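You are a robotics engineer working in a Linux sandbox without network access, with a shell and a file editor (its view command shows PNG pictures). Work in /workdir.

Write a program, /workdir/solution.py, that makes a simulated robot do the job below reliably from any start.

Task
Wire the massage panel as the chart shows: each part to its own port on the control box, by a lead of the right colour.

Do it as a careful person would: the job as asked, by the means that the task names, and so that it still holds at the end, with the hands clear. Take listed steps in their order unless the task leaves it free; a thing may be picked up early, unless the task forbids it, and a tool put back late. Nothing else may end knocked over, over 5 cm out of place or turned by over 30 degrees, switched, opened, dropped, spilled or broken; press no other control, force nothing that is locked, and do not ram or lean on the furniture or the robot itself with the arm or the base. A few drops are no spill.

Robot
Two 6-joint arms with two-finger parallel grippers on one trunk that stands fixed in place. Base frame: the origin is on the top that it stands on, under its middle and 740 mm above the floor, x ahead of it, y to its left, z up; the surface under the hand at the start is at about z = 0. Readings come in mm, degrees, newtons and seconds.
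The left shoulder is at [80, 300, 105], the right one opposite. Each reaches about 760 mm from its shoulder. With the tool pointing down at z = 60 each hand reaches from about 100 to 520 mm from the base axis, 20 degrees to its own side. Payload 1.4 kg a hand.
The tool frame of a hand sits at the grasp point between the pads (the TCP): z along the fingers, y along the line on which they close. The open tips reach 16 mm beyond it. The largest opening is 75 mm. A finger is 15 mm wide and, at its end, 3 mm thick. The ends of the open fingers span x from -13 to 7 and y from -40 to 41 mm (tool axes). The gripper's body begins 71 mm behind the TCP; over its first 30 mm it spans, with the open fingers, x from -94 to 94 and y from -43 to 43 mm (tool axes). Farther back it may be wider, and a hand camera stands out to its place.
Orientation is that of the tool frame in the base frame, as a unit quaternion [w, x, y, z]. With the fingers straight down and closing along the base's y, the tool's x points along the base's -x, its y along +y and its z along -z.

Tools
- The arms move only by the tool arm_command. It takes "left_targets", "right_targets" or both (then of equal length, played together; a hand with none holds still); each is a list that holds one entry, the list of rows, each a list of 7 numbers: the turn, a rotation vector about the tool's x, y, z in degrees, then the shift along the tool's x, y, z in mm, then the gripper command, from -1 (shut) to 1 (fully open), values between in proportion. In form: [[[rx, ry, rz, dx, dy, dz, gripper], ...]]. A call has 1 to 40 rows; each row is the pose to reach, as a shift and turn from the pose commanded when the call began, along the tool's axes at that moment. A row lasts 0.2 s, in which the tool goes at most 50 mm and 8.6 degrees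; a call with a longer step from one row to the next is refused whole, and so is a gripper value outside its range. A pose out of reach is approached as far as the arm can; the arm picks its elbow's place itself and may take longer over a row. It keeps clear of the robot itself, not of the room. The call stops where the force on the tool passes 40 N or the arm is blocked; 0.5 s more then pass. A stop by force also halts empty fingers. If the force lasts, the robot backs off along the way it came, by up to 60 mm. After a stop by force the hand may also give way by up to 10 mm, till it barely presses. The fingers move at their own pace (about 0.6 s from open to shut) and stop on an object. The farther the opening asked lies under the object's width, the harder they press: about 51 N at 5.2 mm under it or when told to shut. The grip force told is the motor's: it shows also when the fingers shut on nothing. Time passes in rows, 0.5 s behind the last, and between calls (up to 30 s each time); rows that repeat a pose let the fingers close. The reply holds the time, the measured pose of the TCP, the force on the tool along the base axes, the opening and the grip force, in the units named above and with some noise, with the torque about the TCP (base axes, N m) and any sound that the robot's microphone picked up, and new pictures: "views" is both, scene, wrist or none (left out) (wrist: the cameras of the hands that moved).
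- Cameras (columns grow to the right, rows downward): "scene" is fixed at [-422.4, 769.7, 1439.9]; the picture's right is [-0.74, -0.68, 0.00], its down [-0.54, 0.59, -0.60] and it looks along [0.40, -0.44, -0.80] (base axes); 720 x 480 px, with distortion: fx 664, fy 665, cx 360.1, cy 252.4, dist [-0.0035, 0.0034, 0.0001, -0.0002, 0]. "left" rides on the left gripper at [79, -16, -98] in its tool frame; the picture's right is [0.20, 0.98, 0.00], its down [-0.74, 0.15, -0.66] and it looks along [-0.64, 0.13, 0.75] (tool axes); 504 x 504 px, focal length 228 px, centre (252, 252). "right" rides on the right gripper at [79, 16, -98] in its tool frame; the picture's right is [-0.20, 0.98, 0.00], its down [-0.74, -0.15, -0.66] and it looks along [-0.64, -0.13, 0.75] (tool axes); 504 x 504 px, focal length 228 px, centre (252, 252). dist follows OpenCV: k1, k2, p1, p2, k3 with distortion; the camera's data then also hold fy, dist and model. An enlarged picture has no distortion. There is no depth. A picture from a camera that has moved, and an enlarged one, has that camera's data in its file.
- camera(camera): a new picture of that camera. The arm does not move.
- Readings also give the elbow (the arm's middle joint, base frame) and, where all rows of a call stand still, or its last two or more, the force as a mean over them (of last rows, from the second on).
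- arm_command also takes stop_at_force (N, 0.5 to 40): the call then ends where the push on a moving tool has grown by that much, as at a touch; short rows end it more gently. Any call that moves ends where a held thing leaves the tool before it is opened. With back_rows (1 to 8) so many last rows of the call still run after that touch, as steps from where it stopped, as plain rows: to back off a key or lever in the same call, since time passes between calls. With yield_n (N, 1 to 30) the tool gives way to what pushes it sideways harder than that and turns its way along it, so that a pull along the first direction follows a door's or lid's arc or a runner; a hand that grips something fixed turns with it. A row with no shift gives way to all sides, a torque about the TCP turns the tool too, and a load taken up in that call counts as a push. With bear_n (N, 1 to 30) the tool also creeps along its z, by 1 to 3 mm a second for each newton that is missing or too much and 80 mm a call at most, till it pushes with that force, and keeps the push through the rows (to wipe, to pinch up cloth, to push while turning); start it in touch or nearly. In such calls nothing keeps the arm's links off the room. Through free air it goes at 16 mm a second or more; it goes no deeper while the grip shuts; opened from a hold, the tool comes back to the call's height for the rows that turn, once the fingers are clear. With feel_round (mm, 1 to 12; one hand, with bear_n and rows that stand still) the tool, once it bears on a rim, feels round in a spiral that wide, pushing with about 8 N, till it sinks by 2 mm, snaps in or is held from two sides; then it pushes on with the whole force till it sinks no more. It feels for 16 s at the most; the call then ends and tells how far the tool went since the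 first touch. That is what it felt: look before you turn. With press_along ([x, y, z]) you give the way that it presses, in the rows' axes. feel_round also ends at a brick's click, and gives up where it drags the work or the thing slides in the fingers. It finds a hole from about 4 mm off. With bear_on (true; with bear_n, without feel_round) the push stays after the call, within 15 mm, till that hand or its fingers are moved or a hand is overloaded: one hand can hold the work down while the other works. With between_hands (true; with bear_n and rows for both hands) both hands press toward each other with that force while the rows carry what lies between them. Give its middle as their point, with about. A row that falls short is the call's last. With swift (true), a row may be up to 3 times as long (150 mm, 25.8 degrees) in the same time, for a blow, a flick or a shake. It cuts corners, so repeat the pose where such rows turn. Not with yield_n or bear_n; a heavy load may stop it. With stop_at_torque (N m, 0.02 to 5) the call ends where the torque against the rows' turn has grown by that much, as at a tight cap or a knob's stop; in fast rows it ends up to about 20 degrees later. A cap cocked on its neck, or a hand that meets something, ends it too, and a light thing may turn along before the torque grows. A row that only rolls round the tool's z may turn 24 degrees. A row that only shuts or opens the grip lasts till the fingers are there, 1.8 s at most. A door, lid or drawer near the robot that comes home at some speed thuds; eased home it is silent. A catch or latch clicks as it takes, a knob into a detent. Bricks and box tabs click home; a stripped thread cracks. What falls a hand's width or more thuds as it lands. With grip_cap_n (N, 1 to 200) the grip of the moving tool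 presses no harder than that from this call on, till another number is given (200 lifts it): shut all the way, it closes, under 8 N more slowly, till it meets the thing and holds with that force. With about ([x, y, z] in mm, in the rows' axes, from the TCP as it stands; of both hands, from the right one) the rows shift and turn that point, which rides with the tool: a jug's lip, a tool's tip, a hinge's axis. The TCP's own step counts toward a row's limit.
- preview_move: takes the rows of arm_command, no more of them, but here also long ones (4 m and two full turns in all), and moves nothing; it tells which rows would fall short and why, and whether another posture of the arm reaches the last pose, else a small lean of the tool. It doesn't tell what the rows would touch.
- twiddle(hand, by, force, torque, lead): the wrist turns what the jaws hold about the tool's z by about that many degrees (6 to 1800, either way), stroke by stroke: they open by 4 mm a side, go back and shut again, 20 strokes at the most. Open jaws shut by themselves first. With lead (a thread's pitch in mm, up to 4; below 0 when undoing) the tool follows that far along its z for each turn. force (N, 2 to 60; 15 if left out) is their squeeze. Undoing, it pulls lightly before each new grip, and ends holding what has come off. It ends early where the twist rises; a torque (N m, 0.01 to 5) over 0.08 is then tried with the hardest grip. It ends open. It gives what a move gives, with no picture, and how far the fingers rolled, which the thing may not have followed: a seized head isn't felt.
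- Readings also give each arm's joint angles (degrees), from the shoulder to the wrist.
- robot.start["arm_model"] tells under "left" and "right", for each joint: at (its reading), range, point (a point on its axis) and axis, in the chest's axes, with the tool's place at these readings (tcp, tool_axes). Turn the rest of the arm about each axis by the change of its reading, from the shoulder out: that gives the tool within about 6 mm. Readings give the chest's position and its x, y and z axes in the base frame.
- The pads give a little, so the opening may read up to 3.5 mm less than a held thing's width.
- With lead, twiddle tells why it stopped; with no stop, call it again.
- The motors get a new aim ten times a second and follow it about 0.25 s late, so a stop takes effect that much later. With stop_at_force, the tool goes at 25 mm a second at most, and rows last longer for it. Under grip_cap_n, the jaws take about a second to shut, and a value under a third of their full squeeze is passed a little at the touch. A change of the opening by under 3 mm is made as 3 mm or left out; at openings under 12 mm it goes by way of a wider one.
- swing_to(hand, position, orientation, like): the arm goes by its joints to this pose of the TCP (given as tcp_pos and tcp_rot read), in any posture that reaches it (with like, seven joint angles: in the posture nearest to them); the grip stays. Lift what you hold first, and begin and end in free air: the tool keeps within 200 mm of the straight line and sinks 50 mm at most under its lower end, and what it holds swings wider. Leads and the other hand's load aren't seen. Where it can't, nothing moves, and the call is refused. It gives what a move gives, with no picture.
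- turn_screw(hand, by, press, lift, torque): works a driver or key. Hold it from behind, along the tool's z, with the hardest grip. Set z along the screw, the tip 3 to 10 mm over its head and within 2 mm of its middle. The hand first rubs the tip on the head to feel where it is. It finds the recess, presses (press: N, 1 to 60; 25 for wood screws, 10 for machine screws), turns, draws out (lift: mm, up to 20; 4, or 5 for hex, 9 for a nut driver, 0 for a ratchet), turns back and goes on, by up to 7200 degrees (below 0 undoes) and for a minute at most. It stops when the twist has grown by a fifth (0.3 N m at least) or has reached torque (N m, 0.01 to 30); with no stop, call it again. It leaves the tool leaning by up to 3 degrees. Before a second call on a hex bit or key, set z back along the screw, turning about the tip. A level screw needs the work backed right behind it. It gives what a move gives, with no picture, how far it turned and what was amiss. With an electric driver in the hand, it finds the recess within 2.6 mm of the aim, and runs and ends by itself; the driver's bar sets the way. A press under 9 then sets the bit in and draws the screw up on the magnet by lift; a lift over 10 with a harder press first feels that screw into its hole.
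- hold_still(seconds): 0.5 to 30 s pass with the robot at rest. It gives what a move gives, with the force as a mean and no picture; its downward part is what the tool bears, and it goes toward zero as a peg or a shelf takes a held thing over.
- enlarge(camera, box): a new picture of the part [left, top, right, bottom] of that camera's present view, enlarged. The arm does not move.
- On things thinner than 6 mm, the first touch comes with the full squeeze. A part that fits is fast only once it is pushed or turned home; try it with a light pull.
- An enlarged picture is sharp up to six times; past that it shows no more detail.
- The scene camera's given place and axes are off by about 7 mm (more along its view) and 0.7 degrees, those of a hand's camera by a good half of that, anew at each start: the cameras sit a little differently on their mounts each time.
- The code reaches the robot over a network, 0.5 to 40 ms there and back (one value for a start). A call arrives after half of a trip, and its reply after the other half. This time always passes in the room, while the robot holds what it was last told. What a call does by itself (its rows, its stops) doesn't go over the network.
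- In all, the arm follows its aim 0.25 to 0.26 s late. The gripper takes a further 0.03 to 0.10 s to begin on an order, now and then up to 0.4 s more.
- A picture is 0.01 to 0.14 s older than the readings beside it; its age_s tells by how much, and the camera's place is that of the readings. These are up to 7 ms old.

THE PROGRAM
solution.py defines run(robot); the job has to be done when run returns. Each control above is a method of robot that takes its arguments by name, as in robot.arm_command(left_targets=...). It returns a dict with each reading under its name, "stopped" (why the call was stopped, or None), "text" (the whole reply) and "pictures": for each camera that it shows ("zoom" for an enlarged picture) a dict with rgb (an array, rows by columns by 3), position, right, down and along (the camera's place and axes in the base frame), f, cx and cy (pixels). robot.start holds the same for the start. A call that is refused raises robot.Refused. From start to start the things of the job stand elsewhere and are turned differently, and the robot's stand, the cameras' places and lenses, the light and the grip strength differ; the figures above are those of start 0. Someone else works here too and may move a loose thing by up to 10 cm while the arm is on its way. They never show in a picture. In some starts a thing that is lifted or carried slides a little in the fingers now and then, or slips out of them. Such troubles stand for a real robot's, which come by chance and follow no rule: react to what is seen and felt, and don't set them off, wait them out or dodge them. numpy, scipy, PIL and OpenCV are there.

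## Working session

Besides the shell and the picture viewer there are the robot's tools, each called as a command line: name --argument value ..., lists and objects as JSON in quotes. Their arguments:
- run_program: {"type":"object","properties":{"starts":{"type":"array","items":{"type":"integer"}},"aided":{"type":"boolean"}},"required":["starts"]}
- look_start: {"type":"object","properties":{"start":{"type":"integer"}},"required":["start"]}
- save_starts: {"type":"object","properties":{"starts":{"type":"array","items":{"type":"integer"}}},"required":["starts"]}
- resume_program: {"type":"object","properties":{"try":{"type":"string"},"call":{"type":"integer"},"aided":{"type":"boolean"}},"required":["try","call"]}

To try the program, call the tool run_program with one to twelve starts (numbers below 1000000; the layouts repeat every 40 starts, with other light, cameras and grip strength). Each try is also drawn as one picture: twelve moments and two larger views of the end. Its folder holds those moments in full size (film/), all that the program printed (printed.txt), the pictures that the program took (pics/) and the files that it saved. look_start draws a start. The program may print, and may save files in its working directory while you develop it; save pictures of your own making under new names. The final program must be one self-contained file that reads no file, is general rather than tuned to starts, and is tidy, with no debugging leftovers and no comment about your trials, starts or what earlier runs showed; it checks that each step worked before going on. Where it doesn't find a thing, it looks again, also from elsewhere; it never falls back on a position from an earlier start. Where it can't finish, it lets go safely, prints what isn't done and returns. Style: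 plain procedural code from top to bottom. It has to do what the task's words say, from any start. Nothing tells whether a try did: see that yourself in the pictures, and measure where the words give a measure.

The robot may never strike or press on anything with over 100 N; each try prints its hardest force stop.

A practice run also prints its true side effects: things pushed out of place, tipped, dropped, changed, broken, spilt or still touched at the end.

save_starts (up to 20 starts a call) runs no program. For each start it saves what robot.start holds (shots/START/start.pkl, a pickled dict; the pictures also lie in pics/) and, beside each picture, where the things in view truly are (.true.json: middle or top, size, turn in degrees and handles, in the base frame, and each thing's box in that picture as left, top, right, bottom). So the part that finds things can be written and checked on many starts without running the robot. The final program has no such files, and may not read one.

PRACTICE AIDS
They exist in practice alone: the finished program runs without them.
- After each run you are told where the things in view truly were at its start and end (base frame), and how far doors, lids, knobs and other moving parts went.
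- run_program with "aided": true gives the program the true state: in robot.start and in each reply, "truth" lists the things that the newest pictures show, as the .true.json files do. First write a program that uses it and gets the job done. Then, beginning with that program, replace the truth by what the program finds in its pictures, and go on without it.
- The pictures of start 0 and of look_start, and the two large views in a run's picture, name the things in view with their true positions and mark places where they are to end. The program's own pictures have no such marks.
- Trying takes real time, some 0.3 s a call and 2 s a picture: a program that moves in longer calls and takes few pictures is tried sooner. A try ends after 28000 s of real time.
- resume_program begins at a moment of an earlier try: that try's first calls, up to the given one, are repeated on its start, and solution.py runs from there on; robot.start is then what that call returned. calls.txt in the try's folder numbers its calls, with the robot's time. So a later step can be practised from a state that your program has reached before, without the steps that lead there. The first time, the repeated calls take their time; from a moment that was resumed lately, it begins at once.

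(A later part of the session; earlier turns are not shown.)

```bash
cd /workdir/src; cat p3.py
```

```text
# ---------------------------------------------------------------- seeing plugs

# A plug's place is the middle of its body (24 mm long, 12 mm square); its axis points to the pin.
BODY_HALF, RELIEF_END = 12.0, -20.0
PINS = {"grey": (10, 2.75), "red": (10, 2.75), "yellow": (10, 2.75), "blue": (14, 1.75)}
# Body colours against the table's, as log ratios: red to blue, green to the other two.
TINTS = {"grey": (-.1, -.02), "red": (1.05, -.48), "yellow": (1.3, .48), "blue": (-1, -.08)}
GOOD_FIT = .55


def nose(colour):
    """From the middle of a plug's body to the end of its pin."""
    return BODY_HALF + PINS[colour][0]


def plug_axis(azimuth, pitch):
    a, p = np.radians(azimuth), np.radians(pitch)
    return np.stack([np.cos(p) * np.cos(a), np.cos(p) * np.sin(a), -np.sin(p)], axis=-1)


def plug_outline(colour):
    """Points on a plug's outline. Each row: along the axis, across it, in depth, outward along
    the picture of the axis, whether it is on the body's side, the outward normal, and a weight,
    which is below zero where there must be no edge."""
    tip, pin = nose(colour), PINS[colour][1]
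    rows = [(tip, u * pin, .6 * pin, 0, 0, 0, 1, 1.5) for u in (-.3, 0, .3)]
    rows += [(-10, u, -4, -2, 0, 0, -1, 1) for u in (-4, -2, 0, 2, 4)]
    rows += [(RELIEF_END, u, -2.3, 0, 0, 0, -1, 1) for u in (-1, 0, 1)]
    for side in (-1, 1):
        rows += [(s, 0, 0, 0, side, side, 0, 1) for s in np.linspace(-9, 9, 7)]
        rows += [(s, side * pin, 0, 0, 0, side, 0, 1) for s in np.linspace(15.5, tip - 2.5, 4)]
        rows += [(s, side * (5.25 + s / 7.3), 0, 0, 0, side, 0, .7) for s in (-15.5, -17, -18.5)]
        rows += [(s, side * 1.75, 0, 0, 0, side, 0, .5) for s in (-22, -25)]
        rows += [(10, side * u, 4, 2, 0, 0, 1, 1.5) for u in (3.6, 4.3)]
        rows += [(10, 0, 4, k, side, side, 0, -1.5) for k in (4, 6)]
    return np.array(rows, float).T


def plug_scores(picture, image, colour, centres, axes, slack, rolls=0):
    """How well each guess at a plug fits the picture: edges along its outline, and its colours."""
    def normed(v):
        return v / (np.linalg.norm(v, axis=-1, keepdims=True) + 1e-9)

    def dot(a, b):
        return (a * b).sum(axis=-1, keepdims=True)

    def look(points):
        return sample(picture, image, points)

    def place(*terms):
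        return sum(np.atleast_2d(amount)[..., None] * way[:, None] for amount, way in terms)

    sight = normed(centres - picture.camera[:3, 3])
    across = normed(np.cross(axes, sight))
    along = np.cross(sight, across)
    deep = np.cross(across, axes)
    deep *= np.where(dot(deep, along) < 0, -1, 1)
    skew = np.arccos(abs(dot(normed(np.cross(UP, axes)), across)).clip(0, 1)) + np.radians(rolls)
    half_width = 2 + 4 * (abs(np.cos(skew)) + abs(np.sin(skew)))
    s, u, t, k, on_side, out_u, out_k, weight = plug_outline(colour)
    from_behind = (dot(sight, axes) > 0) & (out_k < 0) & (abs(u) < 3)
    t = np.where(from_behind, np.where(s == RELIEF_END, 1.75, 3.4), t)
    edge = centres[:, None] + place((s, axes), (u + on_side * half_width, across), (t, deep), (k, along))

    def contrast(step):
        return np.linalg.norm((look(edge + step) - look(edge - step)) * [1, 2.5, 2.5], axis=-1)

    sharp = (contrast(slack * place((out_u, across), (out_k, along)))
             - .6 * contrast(slack * place((out_k, across), (out_u, along)))).clip(0)
    sharp /= sharp + .2
    groups = (on_side < 0, on_side > 0, s >= 10, (s < 0) & (on_side == 0))
    weakest = np.min([sharp[:, group & (weight > 0)].mean(axis=1) for group in groups], axis=0)

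    body = look(centres[:, None] + place((np.repeat([-8, -4, 0, 4, 8], 2), axes), ([-2.5, 2.5] * 5, across)))
    relief = look(centres[:, None] + place(([-16.5, -18], axes), ([-1, -1], deep)))
    tint = np.array(TINTS[colour])
    off_colour = np.linalg.norm(body[..., 1:] - tint, axis=-1) / (.07 + .45 * np.linalg.norm(tint))
    pin = look(centres[:, None] + place(([16, 17.5, 19], axes)))
    over_relief = [np.clip(part[..., 0].mean(axis=1) - relief[..., 0].mean(axis=1), -.6, .7)
                   for part in (body, pin)]
    return (.7 * sharp @ weight / weight.sum() + .4 * weakest + .15 * sum(over_relief)
            - .3 * (np.linalg.norm(pin[:, 1:, 1:], axis=-1) - .15).clip(0, .6).mean(axis=1)
            - .25 * np.minimum(off_colour ** 2, 2).mean(axis=1) - .4 * body[..., 0].std(axis=1))


def resting_height(centres, azimuth, pitch, roll):
    """Height of the body's middle when a plug rests there with its pin pitched down."""
    p, r = np.radians(pitch), np.radians(roll)
    tips = centres + 20 * plug_axis(azimuth, pitch)
    return np.maximum(ground(centres) + 6 * (abs(np.cos(r)) + abs(np.sin(r))) * np.cos(p) + 9 * abs(np.sin(p)),
                      ground(tips) + 21 * np.sin(p) + 2.5 * np.cos(p))


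def discord(earlier, centres, axes):
    """How badly guesses at a plug agree with an earlier sight of it, which tells little of depth."""
    ray, axis = unit(earlier.centre - earlier.eye), plug_axis(earlier.azimuth, earlier.pitch)
    off = centres - earlier.centre
    return (3 * np.log1p((np.cross(off, ray) ** 2).sum(axis=1) / 3.5 ** 2) + (off @ ray / 12) ** 2
            + (axes @ unit(np.cross(ray, axis)) / .06) ** 2 + ((axes - axis) ** 2).sum(axis=1) / .4 ** 2)


def fit_lying_plug(picture, image, colour, centre, azimuth, pitch, roll=0, earlier=None):
    """Refine a guess. A plug most likely rests on something, lies flat and isn't seen end on."""
    eye = picture.camera[:3, 3]
    sight = (centre - eye) / (eye - centre)[2]

    def placed(x):
        return centre + x[:, :3] * [1, 1, 0] - x[:, 2:3] * sight, plug_axis(x[:, 3], x[:, 4])

    def score(x):
        centres, axes = placed(x)
        afloat = centres[:, 2] - resting_height(centres, x[:, 3], x[:, 4], roll)
        doubt = (np.log1p((afloat / 2) ** 2) + (np.minimum(afloat, 0) / 5) ** 2 + roll / 45
                 + 2 - 2 * np.exp(-(x[:, 4] / (8 + roll / 6)) ** 2) + 40 * (abs(axes @ unit(sight)) - .65).clip(0)
                 + (discord(earlier, centres, axes) if earlier else ((x[:, 4] - pitch) / 15) ** 2))
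        return plug_scores(picture, image, colour, centres, axes, .9, roll) - .015 * doubt

    x, fit = climb(score, [0, 0, 0, azimuth, pitch], [1.2, 1.2, 5 if earlier else 2.4, 5, 6])
    return SimpleNamespace(colour=colour, centre=placed(x[None])[0][0], azimuth=x[3] % 360,
                           pitch=x[4], roll=roll, fit=fit, eye=eye)


def blurred_views(arm, picture, place):
    """The picture's features against the table's, for a coarse and for a fine fit at that place."""
    per_mm = picture.f / np.linalg.norm(picture.camera[:3, 3] - place)
    return [features(picture, max(mm * per_mm, .5)) - arm.table for mm in (1.2, .6)]


def find_again(arm, picture, earlier):
    """The best fit of a plug close to where an earlier picture showed it, on a face or on an edge."""
    coarse, fine = blurred_views(arm, picture, earlier.centre)
    shifts = np.arange(-12, 13, 1.5)
    centres = earlier.centre + np.array([(x, y, 0) for x in shifts for y in shifts])
    plugs = []
    for pitch in (0, 12, 25, 40, 55):
        guesses = []
        for azimuth in earlier.azimuth + np.arange(-32, 33, 8):
            axes = np.tile(plug_axis(azimuth, pitch), (len(centres), 1))
            doubt = discord(earlier, earlier.centre[None], axes[:1])[0]
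            scores = plug_scores(picture, coarse, earlier.colour, centres, axes, 1.6) - .005 * doubt
            guesses.append((scores.max(), centres[scores.argmax()], azimuth))
        _, centre, azimuth = max(guesses, key=lambda guess: guess[0])
        for roll in (0, 45):
            height = resting_height(centre[None], azimuth, pitch, roll)[0]
            guess = on_level(picture, project(picture, centre), height)
            plugs.append(fit_lying_plug(picture, fine, earlier.colour, guess, azimuth, pitch, roll, earlier))
    return max(plugs, key=lambda plug: plug.fit)


def behind_hand(arm, picture, points):
    """Which of the points are hidden by the fingers or lie outside the picture."""
    hidden = np.zeros(picture.rgb.shape[:2], np.uint8)
    half = reading(arm, "finger_gap") / 2
    for side in (-1, 1):
        finger = [(x, side * (half + y), z) for x, y, z in (
            (7, 0, 16), (7, 3, 16), (-8, 0, 16), (-8, 3, 16), (7, 30, -45), (7, 0, -70),
            (7, 30, -70), (-97, 0, -48), (-97, 30, -48))]
        corners = project(picture, apply(picture.tool, finger)).astype(np.int32)
        cv2.fillConvexPoly(hidden, cv2.convexHull(corners), 1)
    pixels = project(picture, points).astype(np.float32).clip(-9, 9999).reshape(-1, 1, 2)
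    return cv2.remap(hidden, pixels, None, cv2.INTER_NEAREST, borderValue=1).ravel() > 0


def find_plugs(job, arm, picture, colour, middle, radius, pitches):
    """The plugs of a colour that lie around `middle`, found from their black strain reliefs."""
    corner = at_height(np.asarray(middle[:2]) - radius, 15.0)
    view = np.log(top_view(picture, corner, (2 * radius, 2 * radius), 1).max(axis=2).clip(0) + 8)
    disc = cv2.getStructuringElement(cv2.MORPH_ELLIPSE, (13, 13))
    view = cv2.GaussianBlur(view, (0, 0), 1.3)
    spots = cv2.morphologyEx(view, cv2.MORPH_CLOSE, disc) - view
    peaks = np.argwhere((spots == cv2.dilate(spots, np.ones((7, 7)))) & (spots > .2))
    places = corner + np.pad(peaks[np.argsort(-spots[tuple(peaks.T)])], ((0, 0), (0, 1)))
    places = places[to_chart(job, places) > 2]
    if not len(places):
        return []
    places = places[~behind_hand(arm, picture, places)][:80]

    coarse, fine = blurred_views(arm, picture, middle)
    azimuths, pitch, length = (a.ravel() for a in np.meshgrid(np.arange(0, 360, 7.5), pitches, [15.5, 18]))
    axes, guesses = plug_axis(azimuths, pitch), []
    for place in places:
        pixel = project(picture, place)
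        floor = ground(on_level(picture, pixel, ground(place) + 8))
        centres = on_level(picture, pixel, floor + 6 + .55 * pitch[:, None]) + length[:, None] * axes
        scores = plug_scores(picture, coarse, colour, centres, axes, 1.6)
        best = scores.argmax()
        guesses.append((scores[best], centres[best], azimuths[best], pitch[best]))
    guesses = [guess for guess in sorted(guesses, key=lambda guess: -guess[0])[:8] if guess[0] > .25]
    plugs = sorted((fit_lying_plug(picture, fine, colour, *guess[1:]) for guess in guesses),
                   key=lambda plug: -plug.fit)
    return [plug for i, plug in enumerate(plugs)
            if plug.fit > GOOD_FIT and not behind_hand(arm, picture, plug.centre)[0]
            and all(span(plug.centre, better.centre) > 14 for better in plugs[:i])]


def held_axis(angle):
    """A held plug's axis in tool axes; `angle` runs from the fingers toward the camera."""
    a = np.radians(angle)
    return np.stack([np.sin(a), 0 * a, np.cos(a)], axis=-1)


def held_plug(colour, angle, ahead, fit=0.0):
    """A plug in the fingers whose middle is `ahead` of the pads', with its tip in tool axes."""
    tip = PAD + (ahead + nose(colour)) * held_axis(angle) - .5 * held_axis(angle + 90)
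    return SimpleNamespace(colour=colour, angle=angle, ahead=ahead, fit=fit, tip=tip)


def fit_held_plug(arm, picture, colour, angle, at_wall):
    """How the plug sits in the fingers, from the edges that run across it.

    Its angle is likely to be near the given one; at a wall, which hides the pin, it has to be.
    """
    eye = true_mount(arm, arm.error)[:3, 3]
    image = features(picture, .3 * picture.f / np.linalg.norm(PAD - eye)) - arm.table
    ahead, angles = (a.ravel() for a in np.meshgrid(np.arange(-8, 18, .2), np.arange(-10., 112)))
    axes, near = held_axis(angles), held_axis(angles + 90)
    centres = PAD + ahead[:, None] * axes - .5 * near
    away = (((centres - eye) * axes).sum(axis=1) > 0)[:, None]
    onward = np.cross([0, 1, 0], unit(PAD - eye))

    def look(along, toward_eye, across, shift=0.0):
        points = centres + along * axes + toward_eye * near + shift * onward
        return sample(picture, image, apply(picture.tool, points[:, None] + np.outer(across, [0, 1, 0])))

    def step(along, toward_eye, across, shift=0.0):
        return look(along, toward_eye, across, shift + .5) - look(along, toward_eye, across, shift - .5)

    def edge(change):
        size = np.linalg.norm(change * [1, 2.5, 2.5], axis=-1)
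        return (size / (size + .25)).mean(axis=1)

    def brighter(change):
        return (change[..., 0] / (abs(change[..., 0]) + .25)).mean(axis=1)

    radius, facing = PINS[colour][1], np.where(away, 1, -1)
    body = np.concatenate([look(s, 6, [-2, 2]) for s in (-9, -5, 0, 5, 9)], axis=1)
    relief = np.concatenate([look(s, 3, [0]) for s in (-15.5, -17, -18.5)], axis=1)
    tint = np.array(TINTS[colour])
    off_colour = np.linalg.norm(body[..., 1:] - tint, axis=-1) / (.12 + .6 * np.linalg.norm(tint))
    tip = step(nose(colour) - .3, .5 * radius * facing, np.array([-.35, 0, .35]) * radius)
    fit = (.7 * edge(tip) * (not at_wall)
           + .5 * edge(step(10, 4 * facing, [-3.7, 3.7], 2))
           + .5 * edge(np.where(away[..., None], step(10, 4, [-2, 0, 2], 2), step(12, radius, [-1, 0, 1])))
           - .5 * edge(look(10, 4, [-2, 0, 2], 1) - look(7, 4, [-2, 0, 2], 1))
           + brighter(np.where(away[..., None], step(-12, 3.6, [-1, 0, 1]), step(-10, 4, [-1, 0, 1], -2)))
           - .6 * brighter(step(RELIEF_END + .3, np.where(away, 1.75, 2.5), [-.6, 0, .6]))
           + .5 * np.clip(np.median(body[..., 0], axis=1) - relief[..., 0].max(axis=1), -1, .7)
           - .5 * np.minimum(off_colour ** 2, 2).mean(axis=1))
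    surprise = (angles - angle) ** 2
    best = np.argmax(fit - (surprise / 2500 if at_wall else np.minimum(surprise / 900, .15)))
    return held_plug(colour, angles[best], ahead[best], fit[best])


def holding(arm):
    return 8.5 < reading(arm, "finger_gap") < 17


def see_held_plug(arm, angle, at_wall=False):
    if not holding(arm):
        raise RuntimeError("the plug is not in the fingers")
    picture = take_picture(arm, apply(tool_now(arm), PAD + 5 * held_axis(angle)), 3.6)
    return fit_held_plug(arm, picture, arm.held.colour, angle, at_wall)


def measure_plug(arm):
    """Measure how the plug sits in the fingers, lifting the hand where something hides it.

    An earlier measurement stands unless a good view tells otherwise.
    """
    likely, arm.held.fit = arm.held.angle, min(arm.held.fit, 1.75)
    for lift in (0, 15, 15):
        if lift:
            rise(arm, lift, 10)
        arm.held = max(arm.held, see_held_plug(arm, likely), key=lambda held: held.fit)
        if arm.held.fit > 1.85:
            break
    if arm.held.fit < 1.4:
        raise RuntimeError("the plug is not to be seen in the fingers")
    if not (-2.5 < arm.held.ahead < 14 and arm.held.angle < 104):
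        raise RuntimeError("the plug sits badly in the fingers")
```

```bash
cd /workdir/src; cat p4.py
```

```text
# ---------------------------------------------------------------- planning

def spare(job, arm, point, azimuth, tilt, room=8):
    """True if the arm can stand there, and a little higher, with room around the hand."""
    T = hand_pose(point, azimuth, tilt)
    higher = hand_pose(point + 18 * UP, azimuth, tilt)
    return min(reach(arm, T), reach(arm, higher)) > 2 and clearance(job, T) > room


def fingers_fit(T, gap):
    """True if the fingertips, opened to `gap`, come down on neither the panel nor its parts."""
    tips = apply(T, [(x, side * (gap / 2 + y), z) for side in (-1, 1)
                     for x, y, z in ((-8, 3, 16), (5, 3, 16), (-14, 6, 4), (7, 6, 4))])
    return (tips[:, 2] - ground(tips, 1.5)).min() > -4


def plan_pick(job, arm, plug):
    """The handiest grip by which the arm can take a plug, best well behind its middle; or None."""
    liked, axis = max(-15, plug.pitch - 62), plug_axis(plug.azimuth, plug.pitch)
    options = sorted((2 * abs(swing) + abs(tilt - liked) + 2 * (OPEN_GAP - gap) + 12 * (7 - back),
                      plug.azimuth + swing, tilt, gap, back)
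                     for swing, gap in [(swing, OPEN_GAP) for swing in (0, 10, -10, 20, -20)] + [(0, NARROW_GAP)]
                     for tilt in range(-25, 35, 5) for back in (7, 5, 3, 1) if -68 < tilt - plug.pitch < 14)
    for cost, azimuth, tilt, gap, back in options:
        point = plug.centre - back * axis
        if fingers_fit(hand_pose(point, azimuth, tilt), gap) and spare(job, arm, point + 2 * UP, azimuth, tilt):
            return SimpleNamespace(cost=cost, point=point, azimuth=azimuth, tilt=tilt, gap=gap, back=back)
    return None


def view_blocked(job, arm, socket, azimuth):
    """True if a seated plug would stand between the camera and the socket."""
    sight = heading(azimuth + 8 * arm.side)[:2]
    others = [np.subtract(other, socket) for other in job.seated]
    return any(0 < other @ sight < 50 and abs(other @ [sight[1], -sight[0]]) < 11 for other in others)


def plan_insertion(job, arm, socket, liked, tilts=range(17, 42, 4)):
    """An azimuth close to `liked`, and a tilt, at which the arm can plug into a socket, or None."""
    options = sorted((abs(swing) + 3 * abs(tilt - tilts[0]) + 45 * view_blocked(job, arm, socket, liked + swing),
                      liked + swing, tilt) for swing in range(-170, 180, 10) for tilt in tilts)
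    return next((SimpleNamespace(cost=cost, azimuth=azimuth, tilt=tilt) for cost, azimuth, tilt in options
                 if spare(job, arm, at_height(socket, SOCKET_TOP + 16), azimuth, tilt, 15)), None)


def plan_wall(job, arm, tilt, near, azimuth, anchor=None):
    """A place on a motor's side, and the way toward it, at which to stand a plug upright; or None.

    It should be close to `near`, take little turning from `azimuth`, and lie within the lead's
    reach of its seated end, if it has one.
    """
    options = []
    for motor in MOTORS:
        plugged = any(span(motor, socket) < 1 for socket in job.seated)
        for inward in range(0, 360, 15):
            point = motor - MOTOR_RADIUS * heading(inward)
            cost = span(point, near) + .5 * abs(twist(arm, point, inward) - twist(arm, point, azimuth)) + 150 * plugged
            if anchor is None:
                options.append((cost, point, inward))
            elif span(point, anchor) < 190:
                options.append((cost + .5 * abs(wrap(inward - azimuth_of(point[:2] - anchor))), point, inward))
    return next(((point, inward) for _, point, inward in sorted(options, key=lambda option: option[0])
                 if spare(job, arm, point + 6 * heading(inward) + 12 * UP, inward, tilt)
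                 and spare(job, arm, point - 28 * heading(inward) + 10 * UP, inward, max(tilt, 30))), None)


def plan_second_end(job, plug, anchor, socket):
    """Which arm brings the free end of a lead from `anchor` to the socket, and how; or None."""
    plans = []
    for arm in job.arms:
        grip = plan_pick(job, arm, plug)
        fitting = grip and plan_insertion(job, arm, socket, azimuth_of(np.subtract(socket, anchor)))
        wall = fitting and plan_wall(job, arm, fitting.tilt, socket, grip.azimuth, anchor)
        if wall:
            plans.append(SimpleNamespace(arm=arm, wall=wall, azimuth=fitting.azimuth, tilt=fitting.tilt,
                                         cost=.5 * fitting.cost + grip.cost + .3 * span(wall[0], socket)))
    return min(plans, key=lambda plan: plan.cost, default=None)


def crosses_lead(job, start, end):
    """True if the way between two places, seen from above, cuts a lead that is in at both ends."""
    def left_of(a, b, point):
        return wrap(azimuth_of(np.subtract(point, a)) - azimuth_of(np.subtract(b, a))) > 0

    return any(left_of(start, end, a) != left_of(start, end, b) and left_of(a, b, start) != left_of(a, b, end)
               for _, a, b in WIRING.values() if a in job.seated and b in job.seated)


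def plan_first_end(job, arm, lead):
    """To which side of the box the arm lays a lead out, and how it plugs it into its port; or None."""
    plans = []
    for side in (-1, 1):
        spot = at_height((-10, lead.port[1] + 215 * side), 15)
        free_end = SimpleNamespace(centre=spot + 10 * UP, azimuth=90 * side, pitch=40)
        then = plan_second_end(job, free_end, lead.port, lead.socket)
        fitting = then and plan_insertion(job, arm, lead.port, -90 * side)
        if fitting:
            cost = (fitting.cost + then.cost + .3 * span(spot, lead.socket) + max(span(spot, base_of(arm)) - 640, 0)
                    + 150 * crosses_lead(job, spot[:2], lead.port))
            plans.append(SimpleNamespace(arm=arm, azimuth=fitting.azimuth, tilt=fitting.tilt, cost=cost, spot=spot))
    return min(plans, key=lambda plan: plan.cost, default=None)


# ---------------------------------------------------------------- looking for plugs

def look_at(job, place, distance, azimuth=None):
    """Bring the nearest arm's camera over a place, as steeply as it can; return that arm, or None."""
    arm = min(job.arms, key=lambda arm: span(base_of(arm), place))
    if azimuth is None:
        azimuth = azimuth_of(base_of(arm) - place)
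    for swing in (0, 30, -30, 60, -60, 90, -90):
        for tilt in range(-20, 45, 5):
            goal = viewing(arm, place, distance, azimuth + swing, tilt)
            if reach(arm, hand_pose(*goal)) > 2 and clearance(job, hand_pose(*goal)) > 15:
                take_turn(job, arm)
                if abs(reading(arm, "finger_gap") - OPEN_GAP) > 4:
                    set_gap(arm, OPEN_GAP)
                travel(arm, goal)
                return arm
    return None


def look_for(job, colour, place, radius, pitches, azimuth=None):
    """The loose plugs of a colour around a place, except those that have fooled the hand three times."""
    arm = look_at(job, place, 280, azimuth)
    if not arm:
        return []
    plugs = find_plugs(job, arm, take_picture(arm, place, 210 / radius), colour, place, radius, pitches)
    return [plug for plug in plugs if sum(span(plug.centre, missed) < 10 for missed in job.missed) < 3
            and all(np.linalg.norm(np.cross(unit(plug.centre - plug.eye), at_height(socket, 52) - plug.eye)) > 18
                    for socket in job.seated)]


def find_loose_lead(job, lead, plans):
    """Search the table for a plug of the lead's colour; return it with the plan of an arm that can take it."""
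    best = min(plans, key=lambda plan: plan.cost)
    side = USUAL_SIDE.get(lead.colour) or (np.sign(best.spot[1]) if faces_panel(best.arm) else best.arm.side)
    rows = [(-170, 145), (-170, 290)] if lead.colour == "yellow" else [(-170, 290), (-170, 145)]
    rows += [(-50, 320), (80, 300), (-40, 130), (80, 120)]
    aside = 55 * heading(140 * lead.searches) * (lead.searches > 0)
    places = [apply(job.room, (x, y * way, 6)) + aside for x, y in rows for way in (side, -side)]
    for place in lead.lost_at[-1:] + places:
        options = []
        for plug in look_for(job, lead.colour, at_height(place, 6), 150, (0, 20)):
            for plan in plans:
                grip = plan_pick(job, plan.arm, plug)
                if grip and all(span(plug.centre, spot) > 90 for spot in job.abandoned):
                    options.append((plan.cost + grip.cost + .5 * abs(plug.centre[1]) - 100 * plug.fit, plug, plan))
        if options:
            return min(options, key=lambda option: option[0])[1:]
    lead.searches += 1
    raise RuntimeError(f"no {lead.colour} lead is in reach")


def find_free_end(job, lead, anchor):
    """Look for the plug at the other end of a seated one: where it was laid, then all around.

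    Beside the panel, where other grey leads may lie, it has to point away from the seated end.
    """
    outward = azimuth_of(lead.spot[:2] - anchor)
    views = [(place, None) for place in lead.lost_at[-1:]]
    views += [(lead.spot, outward + swing) for swing in np.sign(wrap(180 - outward)) * np.array([50, 0, -40])]
    views += [(anchor + 130 * heading(outward + swing)[:2], None) for swing in (0, 50, -50, 110, -110, 180)]
    for place, azimuth in views:
        plugs = look_for(job, lead.colour, at_height(place, 15), 100, (5, 25, 50), azimuth)
        for plug in sorted(plugs, key=lambda plug: span(plug.centre, place) - 200 * plug.fit):
            askew = abs(wrap(plug.azimuth - azimuth_of(plug.centre[:2] - anchor)))
            if (plug.fit > .68 and span(plug.centre, anchor) < 265
                    and (askew < 50 or ground(plug.centre, 22) or lead.colour != "grey")):
                return plug
    return None


def look_at_panel(job, distance, azimuth=None):
    arm = look_at(job, SOCKET_TOP * UP, distance, azimuth)
    if not arm:
        raise RuntimeError("the panel is out of sight")
    return take_picture(arm)


def follow_panel(job):
    """If the panel has shifted since the first look, move the frame with it. Returns a picture of it."""
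    for _ in range(3):
        picture = look_at_panel(job, 300, 180)
        (x, y, angle), fit = find_panel_shift(picture)
        seen = pose(turn(2, angle), (x, y, 0))
        if job.first_seen is None:
            job.first_seen = seen
        back = job.first_seen @ invert(seen)
        note('panel',-back[:2,3],-azimuth_of(back[:3,0]),fit)
        if fit < .4 or np.linalg.norm(apply(back, MOTORS) - MOTORS, axis=1).max() < 2.5:
            break
        job.room = back @ job.room
        for arm in job.arms:
            arm.error[6:9] += apply(back, base_of(arm)) - base_of(arm)
            arm.error[0] += azimuth_of(back[:3, 0])
    return picture


def check_panel(job):
    """Follow the panel, and forget the seated plugs whose sockets show empty from two sides."""
    def showing_empty(sockets, picture):
        holes = find_holes(picture, (0, 0), (280, 360))
        return [socket for socket in sockets if any(span(socket, hole) < 7 for hole in holes)]

    suspects = showing_empty(job.seated, follow_panel(job))
    if suspects:
        note('suspects',suspects)
        for socket in showing_empty(suspects, look_at_panel(job, 350)):
            del job.seated[socket]


# ---------------------------------------------------------------- handling a plug

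def pick(job, arm, sighted):
    """Look at the plug from close by, take it by its body and lift it a little."""
    take_turn(job, arm)
    job.missed.append(sighted.centre)
    plug, height = sighted, SAFE_HEIGHT
    grip = plan_pick(job, arm, plug)
    for _ in range(3):
        travel(arm, (grip.point - 10 * heading(grip.azimuth) + 40 * UP, grip.azimuth, grip.tilt), height)
        before, plug = plug, find_again(arm, take_picture(arm, plug.centre, 2.5), sighted)
        grip, height = plan_pick(job, arm, plug), 0
        note('pick',plug,grip)
        if plug.fit < GOOD_FIT or not grip:
            raise RuntimeError("the plug can't be taken where it was seen")
        if span(before.centre, plug.centre) < 8 and abs(wrap(before.azimuth - plug.azimuth)) < 15:
            break
    point, azimuth, tilt = grip.point, grip.azimuth, grip.tilt
    if abs(reading(arm, "finger_gap") - grip.gap) > 3:
        set_gap(arm, grip.gap)
    glide(arm, (point + 25 * UP, azimuth, tilt))
    settle(arm, hand_pose(point + 13 * UP, azimuth, tilt))
    move(arm, hand_pose(point - 2.5 * UP, azimuth, tilt), step=3, stop_at_force=26)
    point = at_height(point, stance(arm)[0][2] + 1.2)
    note('  probe',stance(arm)[0]-grip.point,reading(arm,'wrist_force'))
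    move(arm, hand_pose(point, azimuth, tilt))
    squeeze(arm)
    note('  gap',reading(arm,'finger_gap'),reading(arm,'finger_force'))
    for roll in (22, -22):
        if reading(arm, "finger_gap") > 13.5:
            # Gripped corner to corner: come again with the hand rolled, so that the plug turns flat.
            set_gap(arm, 24)
            R = from_rotvec(roll * plug_axis(azimuth, plug.pitch)) @ hand_pose(point, azimuth, tilt)[:3, :3]
            move(arm, pose(R, point + 2 * UP - R @ PAD), step=3)
            squeeze(arm)
            note('  rolled gap',roll,reading(arm,'finger_gap'),reading(arm,'finger_force'))
    if not holding(arm):
        raise RuntimeError("the fingers missed the plug")
    arm.held = held_plug(plug.colour, 90 - plug.pitch + tilt, grip.back)
    glide(arm, (point + 40 * UP - 15 * heading(azimuth), azimuth, tilt), step=15)
    measure_plug(arm)
    job.missed.pop()


def carry(arm, goal, landing):
    """Lift a whole lead, land its far end, and draw it out from there to `goal`.

    The lead goes round the panel's front where there is room, and else high over it.
    """
    here, azimuth, _ = stance(arm)
    above = landing + 65 * heading(goal[1])
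    crossing = here[1] * above[1] < 0
    route = [(at_height((here[0], np.sign(here[1]) * max(abs(here[1]), 200)), CARRY_HEIGHT), azimuth, 15)]
    if abs(here[1]) < 100 or (crossing and faces_panel(arm)):
        route = [(at_height(here, CARRY_HEIGHT), azimuth, 15), (at_height(here, CROSSING_HEIGHT), goal[1], 15),
                 (at_height(landing, CROSSING_HEIGHT), goal[1], 15)]
    elif crossing:
        route += [(at_height((-200, 170 * np.sign(y)), CARRY_HEIGHT), goal[1], 15) for y in (here[1], above[1])]
    glide(arm, (here + 40 * UP, azimuth, 15), *route, (at_height(above, CARRY_HEIGHT), goal[1], 15), step=25)
    peek(arm,above)
    arc = [(at_height(goal[0] + share * (above - goal[0]), height), *goal[1:])
           for share, height in ((.95, 215), (.55, 200), (.25, 160), (.03, 112))]
    glide(arm, *arc, goal, step=16)
    peek(arm,above)


def swing_over(arm, goal, anchor):
    """Take a lead's free end to a stance, as high over the other leads as its length allows."""
    start, route = stance(arm), []
    for share in np.linspace(0, 1, 8):
        point, azimuth, tilt = between(arm, start, goal, share)
        dome = 50 + np.sqrt(max(205 ** 2 - span(point, anchor) ** 2, 0))
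        height = min(dome, SAFE_HEIGHT, point[2] + 1.2 * span(start[0], goal[0]))
        route.append((at_height(point, max(point[2], height)), azimuth, tilt))
    glide(arm, *route, goal, step=22)


def before_wall(arm, plan, height):
    """The stance in which the held plug's pin points at the wall, `height` above its top."""
    point, azimuth = plan.wall
    tilt = max(plan.tilt, min(arm.held.angle - 60, 30))
    return stance_for(point - 7 * heading(azimuth) + height * UP, azimuth, tilt, arm.held.tip)


def stand_upright(arm, plan):
    """Push the pin against a wall under a light grip, rising as the plug swings upright.

    `plan.beyond` keeps how much farther off than expected the wall has turned out to be.
    """
    def sine(angle):
        return np.sin(np.radians(angle))

    def lean_on_wall(lean, tilt):
        ahead = plan.beyond - 1 - length * sine(lean)
        height = length * sine(90 - lean) - 9 - .275 * lean
        settle(arm, hand_pose(point + ahead * heading(azimuth) + height * UP, azimuth, tilt), 1.3, 3)
        note('  push',lean,plan.beyond,stance(arm)[0]-point,reading(arm,'wrist_force'),reading(arm,'finger_force'))

    def learn(lean, meant):
        plan.beyond += np.clip(.9 * length * (sine(lean) - sine(meant)), -3, 5)

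    measure_plug(arm)
    point, azimuth = plan.wall
    start, length = before_wall(arm, plan, -15), arm.held.ahead + nose(arm.held.colour) - 2
    glide(arm, before_wall(arm, plan, 15), step=15)
    settle(arm, hand_pose(*start), 2)
    squeeze(arm, 3)
    for meant, tilt in zip((40, 22, 7), np.linspace(start[2], plan.tilt, 3)):
        if arm.held.angle - start[2] > meant - 8 or meant < 10:
            lean_on_wall(meant, tilt)
    for _ in range(3):
        seen = see_held_plug(arm, plan.tilt + meant, at_wall=True)
        if seen.fit < 1.65 or seen.angle < plan.tilt + 5 or plan.beyond > 10:
            break
        learn(seen.angle - plan.tilt, meant)
        meant = 1
        lean_on_wall(meant, plan.tilt)
    squeeze(arm)
    away = stance(arm)[0] - 16 * heading(azimuth)
    move(arm, *(hand_pose(away + lift * UP, azimuth, plan.tilt) for lift in (0, 38)), step=10)
    arm.held = held_plug(arm.held.colour, plan.tilt + meant, arm.held.ahead)
    measure_plug(arm)
    learn(arm.held.angle - plan.tilt, meant)


def push_home(arm, tilt):
    """Push along the plug till it clicks, then ease off."""
    start, along = stance(arm)[0], held_axis(tilt).tolist()
    for force in (27, 30, 30):
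        send_rows(arm, [[0] * 6] * 8, bear_n=force, press_along=along)
        note('  feel',stance(arm)[0]-start,reading(arm,'wrist_force'),arm.clicked)
        if arm.clicked or start[2] - stance(arm)[0][2] > PINS[arm.held.colour][0] + 8:
            break
    send_rows(arm, [[0] * 6] * 3, bear_n=3, press_along=along)
    note('  eased',stance(arm)[0]-start,reading(arm,'wrist_force'))
    forget_aim(arm)
    return arm.clicked


def insert(arm, socket, azimuth, tilt):
    """Set the pin down by the socket, hop it into the hole as the camera shows, and push it home."""
    def tip_at(point):
        return hand_pose(point, azimuth, tilt, arm.held.tip)

    aim, arm.clicked = socket - 7.5 * heading(azimuth) - 4.5 * UP, False
    settle(arm, tip_at(aim + 16 * UP), 1.5, 10)
    for hop in range(7):
        move(arm, tip_at(aim + 11 * UP - 5 * heading(azimuth + 30)), tip_at(aim + 8 * UP), tip_at(aim), step=2.5)
        picture = take_picture(arm, socket, 3.6)
        tip = apply(picture.tool, arm.held.tip)
        miss = find_ring(picture, socket) - on_level(picture, project(picture, tip), SOCKET_TOP)
        note('  hop',hop,'aim',aim-socket,'tip',tip-socket,'miss',miss[:2],reading(arm,'wrist_force'))
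        if hop == 0:
            floor = tip[2]
            aim[2] = floor - 4.5
        elif floor - tip[2] > 1.2 or np.linalg.norm(miss) < .6 + .15 * hop:
            return push_home(arm, tilt)
        if np.linalg.norm(miss) > 22:
            break
        move(arm, tip_at(aim + 11 * UP), step=4)
        aim += miss * (.8 if hop else 1)
    return False


def let_go(arm):
    """Open the fingers and draw them straight up along the lead."""
    set_gap(arm, 23)
    arm.held = None
    rise(arm, 40, 12)
    rise(arm, max(SAFE_HEIGHT - stance(arm)[0][2], 0), 20)


def plug_in(job, plan, socket, anchor=None):
    """Stand the held plug upright and seat it. A lead with no seated end is laid out on the way."""
    arm, place, plan.beyond = plan.arm, at_height(socket, SOCKET_TOP), 0.0
    for _ in range(6):
        tilts = arm.held.angle + np.array([2, 4, 0, 6])
        fitting = arm.held.angle < plan.tilt + 11 and plan_insertion(job, arm, socket, plan.azimuth, tilts)
        note(' fitting',fitting)
        if not fitting:
            if arm.held.angle < plan.tilt + 4:
                break
            if anchor:
                swing_over(arm, before_wall(arm, plan, 38), anchor)
            else:
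                travel(arm, before_wall(arm, plan, 38), LOW_HEIGHT, 22)
            stand_upright(arm, plan)
            continue
        above = place + 45 * UP - 7.5 * heading(fitting.azimuth)
        goal = stance_for(above, fitting.azimuth, fitting.tilt, arm.held.tip)
        if span(stance(arm)[0], place) < 25:
            travel(arm, goal, 0, 10)
        elif anchor:
            swing_over(arm, goal, anchor)
        else:
            carry(arm, goal, place + 1.15 * (plan.spot - place))
        measure_plug(arm)
        if abs(arm.held.angle + 2 - fitting.tilt) > 7:
            continue
        if insert(arm, place, fitting.azimuth, fitting.tilt):
            job.seated[socket] = SimpleNamespace(arm=arm, stance=stance(arm), held=arm.held)
            let_go(arm)
            peek(arm,place)
            return
        rise(arm, place[2] + 70 - stance(arm)[0][2], 6)
        arm.held.fit = 0.0
        measure_plug(arm)
    raise RuntimeError("the plug did not go in")


def lay_down(job, arm, lead):
    """Put the held plug flat on the table: out from its seated end, or where the lead was taken."""
    anchor = next((end for end in (lead.port, lead.socket) if end in job.seated), None)
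    if anchor:
        place, azimuth = lead.spot, azimuth_of(lead.spot[:2] - anchor)
    else:
        place, azimuth = lead.home.get(arm.name, (apply(job.room, (-170, 240 * arm.side, 0)), 180))
    tilt = next((tilt for tilt in range(int(max(-15, arm.held.angle - 90)), 30, 3)
                 if spare(job, arm, at_height(place, 20), azimuth, tilt)), 15)
    lean, length = np.radians(arm.held.angle - tilt), np.linalg.norm(arm.held.tip - PAD)
    flat = at_height(place, ground(place, 30) + 9)
    goal = flat + length * ((1 - np.sin(lean)) * heading(azimuth) + max(np.cos(lean), 0) * UP), azimuth, tilt
    if anchor:
        swing_over(arm, goal, anchor)
    else:
        carry(arm, goal, place - 250 * heading(azimuth))
    lead.lost_at.append(place)
    if lean < np.radians(70):
        squeeze(arm, 3)
        glide(arm, ((goal[0] + flat) / 2, azimuth, tilt), (flat, azimuth, tilt), step=4)
    let_go(arm)


def unplug(job, lead, socket):
    """Take a seated plug as it was let go, pull it out, and put the lead back on the table."""
    arm, (point, azimuth, tilt) = job.seated[socket].arm, job.seated[socket].stance
    take_turn(job, arm)
    set_gap(arm, NARROW_GAP + 3)
    travel(arm, (point + 35 * UP, azimuth, tilt), step=22)
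    settle(arm, hand_pose(point + 3 * UP, azimuth, tilt))
    squeeze(arm)
    if not holding(arm):
        raise RuntimeError("the fingers missed the seated plug")
    arm.held = job.seated.pop(socket).held
    rise(arm, 45, 4)
    lay_down(job, arm, lead)


# ---------------------------------------------------------------- the job

def first_end(job, lead):
    """Plug a lead from the table into its port, with its other end laid out beside the box."""
    plans = [plan for plan in (plan_first_end(job, arm, lead) for arm in job.arms) if plan]
    note('plans',[(p.arm.name,p) for p in plans])
    if not plans:
        raise RuntimeError("the port is out of reach")
    plug, plan = find_loose_lead(job, lead, plans)
    if not ground(plug.centre, 22):
        lead.home[plan.arm.name] = plug.centre, plug.azimuth
    pick(job, plan.arm, plug)
    plan.wall = plan_wall(job, plan.arm, plan.tilt, *stance(plan.arm)[:2])
    note('wall',plan.wall)
    if not plan.wall:
        raise RuntimeError("there is no place to stand the plug upright")
    lead.spot, lead.tries, lead.lost_at = plan.spot, 0, []
    plug_in(job, plan, lead.port)


def second_end(job, lead, anchor):
    """Plug in the free end of a lead whose other end is in the socket `anchor`.

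    Where that end can't be had after a second look, or has given trouble five times, the lead
    comes out again, to be laid out anew.
    """
    socket = lead.socket if anchor == lead.port else lead.port
    lead.tries += 1
    plug = lead.tries <= 5 and find_free_end(job, lead, anchor)
    plan = plug and plan_second_end(job, plug, anchor, socket)
    note('free',plug,plan and plan.arm.name,plan)
    if FORCE(lead): plan=None; lead.tries=2
    if plan:
        pick(job, plan.arm, plug)
        plug_in(job, plan, socket, anchor)
    elif lead.tries == 1:
        lead.lost_at += [plug.centre] if plug else []
        raise RuntimeError("the free end can't be had")
    else:
        unplug(job, lead, anchor)
    check_panel(job)


def recover(job, lead):
    """After a setback, put down what is held, bring the hand up empty, and look the panel over."""
    for attempt in range(3):
        arm = job.busy
        try:
            if attempt == 0 and arm.held and reading(arm, "finger_gap") > 1.5:
                squeeze(arm)
                lay_down(job, arm, lead)
            else:
                if arm.held or arm.grip < -.9:
                    lead.lost_at.append(stance(arm)[0])
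                let_go(arm)
            return check_panel(job)
        except (RuntimeError, arm.robot.Refused) as trouble:
            print(f"{lead.name}: {trouble}.")
            note('TROUBLE',trouble)
    raise RuntimeError("the arm can't get clear")


def connect(job, lead):
    """Work on a lead till both its ends are seated, or the attempts are used up."""
    lead.searches = 0
    for _ in range(14):
        seated = [end for end in (lead.port, lead.socket) if end in job.seated]
        if len(seated) == 2 or lead.searches == 3:
            return
        checkpoint(job,lead.name,len(seated))
        try:
            if seated:
                second_end(job, lead, seated[0])
            else:
                first_end(job, lead)
        except (RuntimeError, job.busy.robot.Refused) as trouble:
            print(f"{lead.name}: {trouble}.")
            note('TROUBLE',trouble)
            peek(job.busy,stance(job.busy)[0])
            recover(job, lead)


def unwired(job):
    return [lead for lead in job.leads if lead.port not in job.seated or lead.socket not in job.seated]


def wire(job):
    for _ in range(2):
        for lead in unwired(job):
            job.abandoned = [other.spot for other in unwired(job) if other is not lead and other.port in job.seated]
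            connect(job, lead)
    park(job.busy)


def run(robot):
    arms = [new_arm(robot, name) for name in ("left", "right")]
    leads = [SimpleNamespace(name=name, colour=colour, port=port, socket=socket,
                             spot=None, home={}, lost_at=[], tries=0, searches=0)
             for name, (colour, port, socket) in WIRING.items()]
    job = SimpleNamespace(arms=arms, busy=arms[1], leads=leads, seated={}, missed=[], abandoned=[],
                          room=np.eye(4), first_seen=None)
    try:
        if not find_panel(job):
            raise RuntimeError("the panel was not found")
        job.arms = [arm for arm in arms if calibrate(job, arm)]
        if not job.arms:
            raise RuntimeError("neither hand could be located against the panel")
        follow_panel(job)
        wire(job)
    except (RuntimeError, robot.Refused) as trouble:
        print(f"Stopped: {trouble}.")
        set_gap(job.busy, OPEN_GAP)
    left = [lead.name for lead in unwired(job)]
    print(f"Not wired: {', '.join(left)}." if left else "All seven parts are wired.")
```

```bash
cd /workdir/src; cat dbg.py lay.py n.sh w.py pp.py piv.py c.py; ls ../runs | tail -12
```

```text
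# ---- development only
import pickle, sys, copy
np.set_printoptions(precision=1, suppress=True, linewidth=170, legacy='1.25')
LOG=[]; TRUTH=[None]; CALLS=[0]; ROBOT=[None]
class Spy:
    def __init__(s,r): s.r=r; s.start=r.start; s.Refused=r.Refused; ROBOT[0]=s
    def __getattr__(s,n):
        f=getattr(s.r,n)
        def g(**k):
            o=f(**k); CALLS[0]+=1
            if o.get('pictures'): TRUTH[0]=o.get('truth')
            if o.get('stopped'): note('STOP',o['stopped'])
            if 'out of reach' in o['text']: note('  short',[l[55:] for l in o['text'].split('\n') if 'out of reach' in l],sys._getframe(4).f_code.co_name)
            if 'heard' in o['text'] and 'feel_round' not in k: note([l for l in o['text'].split('\n') if 'heard' in l])
            return o
        return g
NOTES=open('notes.txt','w')
def fmt(a):
    if isinstance(a,SimpleNamespace): return '{'+' '.join(f'{k}={fmt(v)}' for k,v in vars(a).items() if k not in('picture','arm','colour','tip','eye'))+'}'
    if isinstance(a,(list,tuple)): return '['+' '.join(fmt(v) for v in a)+']'
    if isinstance(a,np.ndarray): return '('+' '.join('%.1f'%v for v in a.ravel())+')'
    if isinstance(a,(float,np.floating)): return '%.2f'%a if abs(a)<1.5 else '%.1f'%a
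    return str(a)
TROUBLES=[0]
class Enough(Exception): pass
def note(*a):
    print(CALLS[0],*map(fmt,a),file=NOTES,flush=True); TROUBLES[0]+=a[0]=='TROUBLE' if isinstance(a[0],str) else 0
_tp=take_picture
def take_picture(arm,*a,**k):
    p=_tp(arm,*a,**k); q=SimpleNamespace(**{x:y for x,y in vars(p).items() if x!='rgb'})
    q.truth=[t for t in TRUTH[0] or [] if 'plug' in t['name']]; q.error=arm.error.copy(); q.arm=arm.name; q.mount=arm.mount; q.table=arm.table; q.call=CALLS[0]; q.gap=reading(arm,'finger_gap')
    q.tag=sys._getframe(1).f_code.co_name; q.by=sys._getframe(2).f_code.co_name; LOG.append(q); pickle.dump(LOG,open('log.pkl','wb'))
    return p
_sh=fit_held_plug
def fit_held_plug(arm,picture,colour,angle,*a):
    h=_sh(arm,picture,colour,angle,*a); c=h.tip-nose(colour)*held_axis(h.angle); LOG[-1].held=(colour,angle,c,h.angle); LOG[-1].args=a; LOG[-1].by=sys._getframe(2).f_code.co_name; pickle.dump(LOG,open('log.pkl','wb'))
    C=np.mean([a.error[6:9] for a in JOB[0].arms],0)*[1,1,0]; P=apply(picture.tool,c)
    t=[t for t in LOG[-1].truth if np.linalg.norm(t['centre']+C-P)<25]
    note('  held',h,'tilt %.1f'%np.degrees(np.arccos(-(picture.tool[:3,:3]@held_axis(h.angle))[2])),[x.get('tilt') for x in t]); return h
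_fp=find_plugs
def find_plugs(job,arm,picture,colour,middle,radius,pitch):
    o=_fp(job,arm,picture,colour,middle,radius,pitch); LOG[-1].found=(colour,middle,radius,pitch,o); pickle.dump(LOG,open('log.pkl','wb')); note(' look',arm.name,middle,o); return o
_fa=find_again
def find_again(arm,picture,earlier):
    o=_fa(arm,picture,earlier); LOG[-1].found=(earlier.colour,earlier,0,0,[o]); pickle.dump(LOG,open('log.pkl','wb')); return o
JOB=[None]; PEEK=[]
def peek(arm,P):
    if not PEEKING: return
    if not PEEK: PEEK.append(ROBOT[0].camera(camera='scene')['pictures']['scene'])
    s=PEEK[0]; d=np.array([0,P[1]*.6,110])-arm.error[6:9]-s['position']; z=d@s['along']; u=s['cx']+s['f']*(d@s['right'])/z; v=s['cy']+s['f']*(d@s['down'])/z; h=260*s['f']/z
    ROBOT[0].enlarge(camera='scene',box=[int(max(0,u-h*1.3)),int(max(0,v-h)),int(min(720,u+h*1.3)),int(min(480,v+h))]); SCENES.append(CALLS[0]); pickle.dump(SCENES,open('scenes.pkl','wb'))
SCENES=[]
FORCED=[]
def FORCE(lead):
    if lead.name in UNPLUG and lead.name not in FORCED: FORCED.append(lead.name); note('FORCED UNPLUG'); return True
def checkpoint(job,*name):
    JOB[0]=job; note('=====',*name,'t',job.busy.reply['t'])
    every=list({id(a):a for a in job.arms+[job.busy]}.values())
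    for a in every: a.robot=None; a.reply={k:v for k,v in a.reply.items() if k not in('pictures','truth')}; a.lens=dict(a.lens)
    pickle.dump(job,open(f'job{CALLS[0]}.pkl','wb'))
    for a in every: a.robot=ROBOT[0]
    if TROUBLES[0]>=LIMIT: raise Enough
_run=run
def run(robot):
    try: run2(robot)
    except Enough: print('enough')
def run2(robot):
    robot=Spy(robot)
    if not RESUME: return _run(robot)
    job=pickle.load(open(f'/workdir/runs/{RESUME[0]}/job{RESUME[1]}.pkl','rb')); CALLS[0]=RESUME[1]
    for a in job.arms+[job.busy]: a.robot=robot
    wire(job); print([l.name for l in unwired(job)])
exec(open('/workdir/src/off.py').read())
import json,re
def layout(s):
    T={}
    for f in glob.glob(f'/workdir/shots/{s}/pics/*.true.json'):
        d=json.load(open(f)); d=d if isinstance(d,list) else d.get('things',d)
        for t in d:
            c=t.get('centre') or t.get('middle')
            if 'plug' in t['name'] or 'lead' in t['name']: T[(t['name'].split()[0],t['name'].split()[1],c[0],c[1])]=t
    L=[k for k in T if k[1]=='lead']; g=[k for k in L if k[0]=='grey' and k[2] in(356,391)]
    ref=[k for k in g if any(abs(abs(k[3]-j[3])-440)<2 for j in g)] or g
    cy={253:33,288:68,218:-3,606:386}[[int(k[3]) for k in g if int(k[3]) in(253,288,218,606)][0]]; cx=416 if cy in(68,-3) else 381
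    P=[k for k in T if k[1]=='plug']; out=[]
    for l in L:
        ps=[p for p in P if p[0]==l[0] and abs(span(p[2:],l[2:])-144)<4]
        best=None
        for p in ps:
            q=2*np.array(l[2:])-p[2:]
            e=min([span(q,r[2:]) for r in P if r[0]==l[0]]+[6])
            if best is None or e<best[0]: best=(e,np.array(p[2:],float),q)
        if best: out.append((l[0],[SimpleNamespace(centre=np.r_[a-[cx,cy],6],azimuth=azimuth_of(a-b)%360,pitch=0) for a,b in(best[1:],best[:0:-1])]))
    return (cx,cy),out
def fakejob(c):
    arms=[SimpleNamespace(name=n,side=s,error=np.r_[np.zeros(6),-c[0],-c[1],np.zeros(7)]) for n,s in(('left',1),('right',-1))]
    return SimpleNamespace(arms=[a for a in arms if span(base_of(a),(0,0))<600],seated={},room=np.eye(4))
if __name__=='__main__':
    import time
    for c in ((381,33),(416,68),(416,-3),(381,386)):
        job=fakejob(c); print('PANEL',c)
        for name,(col,port,sock) in WIRING.items():
            t0=time.time(); lead=SimpleNamespace(port=port,socket=sock); P=[p for p in (plan_first_end(job,a,lead) for a in job.arms) if p]
            W=[plan_wall(job,w.arm,w.tilt,np.array([-180,260*w.arm.side,40]),180) for w in P]; print('      ',[(w[0][:2].round().tolist(),w[1]) for w in W]); job.seated[port]=1; p=min(P,key=lambda p:p.cost); q=plan_second_end(job,SimpleNamespace(centre=p.spot+10*UP,azimuth=90*np.sign(p.spot[1]),pitch=40),port,sock); job.seated[sock]=1
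            print('  ',name,[(w.arm.name[0],int(w.spot[1]),w.azimuth,w.tilt,int(w.cost)) for w in P],'then',q.arm.name[0],q.wall[0][:2].round(),q.wall[1],round(q.azimuth),q.tilt,'%.1fs'%(time.time()-t0))
#!/bin/bash
# n.sh RUN [from to]: short notes
awk -v a=${2:-0} -v b=${3:-99999} '$1>=a && $1<=b' /workdir/runs/$1/notes.txt | grep -v ' ring \| push \| plans \| probe \| fitting \|held {' | sed 's/centre=//g; s/azimuth/az/g; s/the \(left\|right\) tool//; s/stopped in row//' | cut -c1-200
exec(open('/workdir/src/off.py').read())
# w.py cols size RUN:call,call ...
cols,size=map(int,sys.argv[1:3]); ims=[]
def circ(im,p,c,r):
    P=np.array([c+r*heading(a) for a in range(0,360,10)])
    if apply(invert(p.camera),P)[:,2].min()>20: cv2.polylines(im,[(project(p,P)*16).clip(-1e5,1e5).astype('i4')],True,(255,0,255),1,cv2.LINE_AA,4)
for spec in sys.argv[3:]:
    run,calls=spec.split(':'); run=glob.glob(f'/workdir/runs/{run}')[0].split('/')[-1]
    calls=[c for x in calls.split(',') for c in (range(int(x.split('-')[0]),int(x.split('-')[-1])+1))]
    for p in load(run):
        if p.call not in calls: continue
        im=bgr(p)
        if hasattr(p,'held'): draw(im,p,p.held[0],apply(p.tool,p.held[2]),p.tool[:3,:3]@held_axis(p.held[3]))
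        if hasattr(p,'found'):
            for q in p.found[4]: draw(im,p,p.found[0],q.centre,plug_axis(q.azimuth,q.pitch))
        for m in MOTORS: circ(im,p,m,MOTOR_RADIUS)
        for s in SOCKETS: circ(im,p,s,7.7)
        im=cv2.resize(im,(size,size),interpolation=cv2.INTER_AREA); cv2.putText(im,f'{run[9:]} {p.call} {p.by[:8]}',(4,16),0,.5,(0,255,255),1); ims.append(im)
while len(ims)%cols: ims.append(0*ims[0])
cv2.imwrite('/workdir/pics/m.png',np.vstack([np.hstack(ims[i:i+cols]) for i in range(0,len(ims),cols)]))
exec(open('/workdir/src/off.py').read())
# pp.py RUN...: second-end sights against the truth
for run in sys.argv[1:]:
    L=load(run); C=L[-1].error[6:9]*[1,1,0]
    for p in L:
        if hasattr(p,'found') and p.tag=='pick' and p.by=='second_end':
            q=p.found[4][0]; e=p.found[1]; T=sorted(p.truth,key=lambda t:span(t['centre']+C,q.centre))[:1]
            side=unit(np.cross(UP,heading(q.azimuth))); d=e.eye-e.centre
            t=T[0] if T and span(T[0]['centre']+C,q.centre)<25 else None
            print(run[4:],p.call,q.colour,'off-plane %3.0f'%np.degrees(np.arctan2(d@side,d[2])),'first p%3.0f f%.2f'%(e.pitch,e.fit),'then p%3.0f r%s z%.0f f%.2f'%(q.pitch,getattr(q,'roll',''),q.centre[2],q.fit),'true',t and ('z%d'%t['centre'][2],90-t.get('tilt',90) if 'tilt' in t else None))
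import re,sys,glob
for run in sys.argv[1:]:
    L=open(f'/workdir/runs/{run}/notes.txt').read().split('\n'); print('##',run); cur=None; name=''; prev=''
    for i,l in enumerate(L):
        if '=====' in l: name=' '.join(l.split()[2:4])
        m=re.search(r'push (\S+) (\S+) \((\S+) (\S+) (\S+)\) \[.*\] (\S+)',l)
        h=re.search(r'angle=(\S+) ahead=(\S+) fit=(\S+)} tilt (\S+) \[(\d*)',l)
        if m:
            if cur is None: cur=f'{l.split()[0]} {name} [{prev}]'
            if float(m[1])<10: cur+=f' >{float(m[2]):.0f}'
        elif h:
            prev=f'{float(h[4]):.0f}/{h[5]}a{float(h[2]):.0f}f{float(h[3]):.1f}'
            if cur is not None: cur+=(' ' if ' push ' in L[i-1] else ' => ')+prev
        elif cur: print(cur); cur=None
exec(open('/workdir/src/lay.py').read().split("if __name__")[0])
for c in ((381,33),(416,68),(416,-3)):
    job=fakejob(c); print('PANEL',c)
    for n,(col,port,sock) in WIRING.items():
        if n not in('HEAT','M4'): job.seated[port]=job.seated[sock]=1
    job.seated[WIRING['HEAT'][1]]=1
    for arm,azs in zip(job.arms,((90,110,130,150,170),(-100,-120,-140,-160))):
        for az in azs:
            row=[]
            for t in(17,25,33,41):
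                T=hand_pose(at_height((95,0),58),az,t); q=joints_for(arm,T); q2=joints_for(arm,hand_pose(at_height((95,0),76),az,t))
                row.append('%3d/%3d j4 %2d cl %2d'%(q[2],q2[2],q[3],clearance(job,T)))
            print('  ',arm.name[0],'%4d'%az,' | '.join(row))
024_start3
025_start14
026_start0
026_start1
026_start19
026_start2
026_start3
026_start4
026_start5
026_start6
027_start4
027_start6
```

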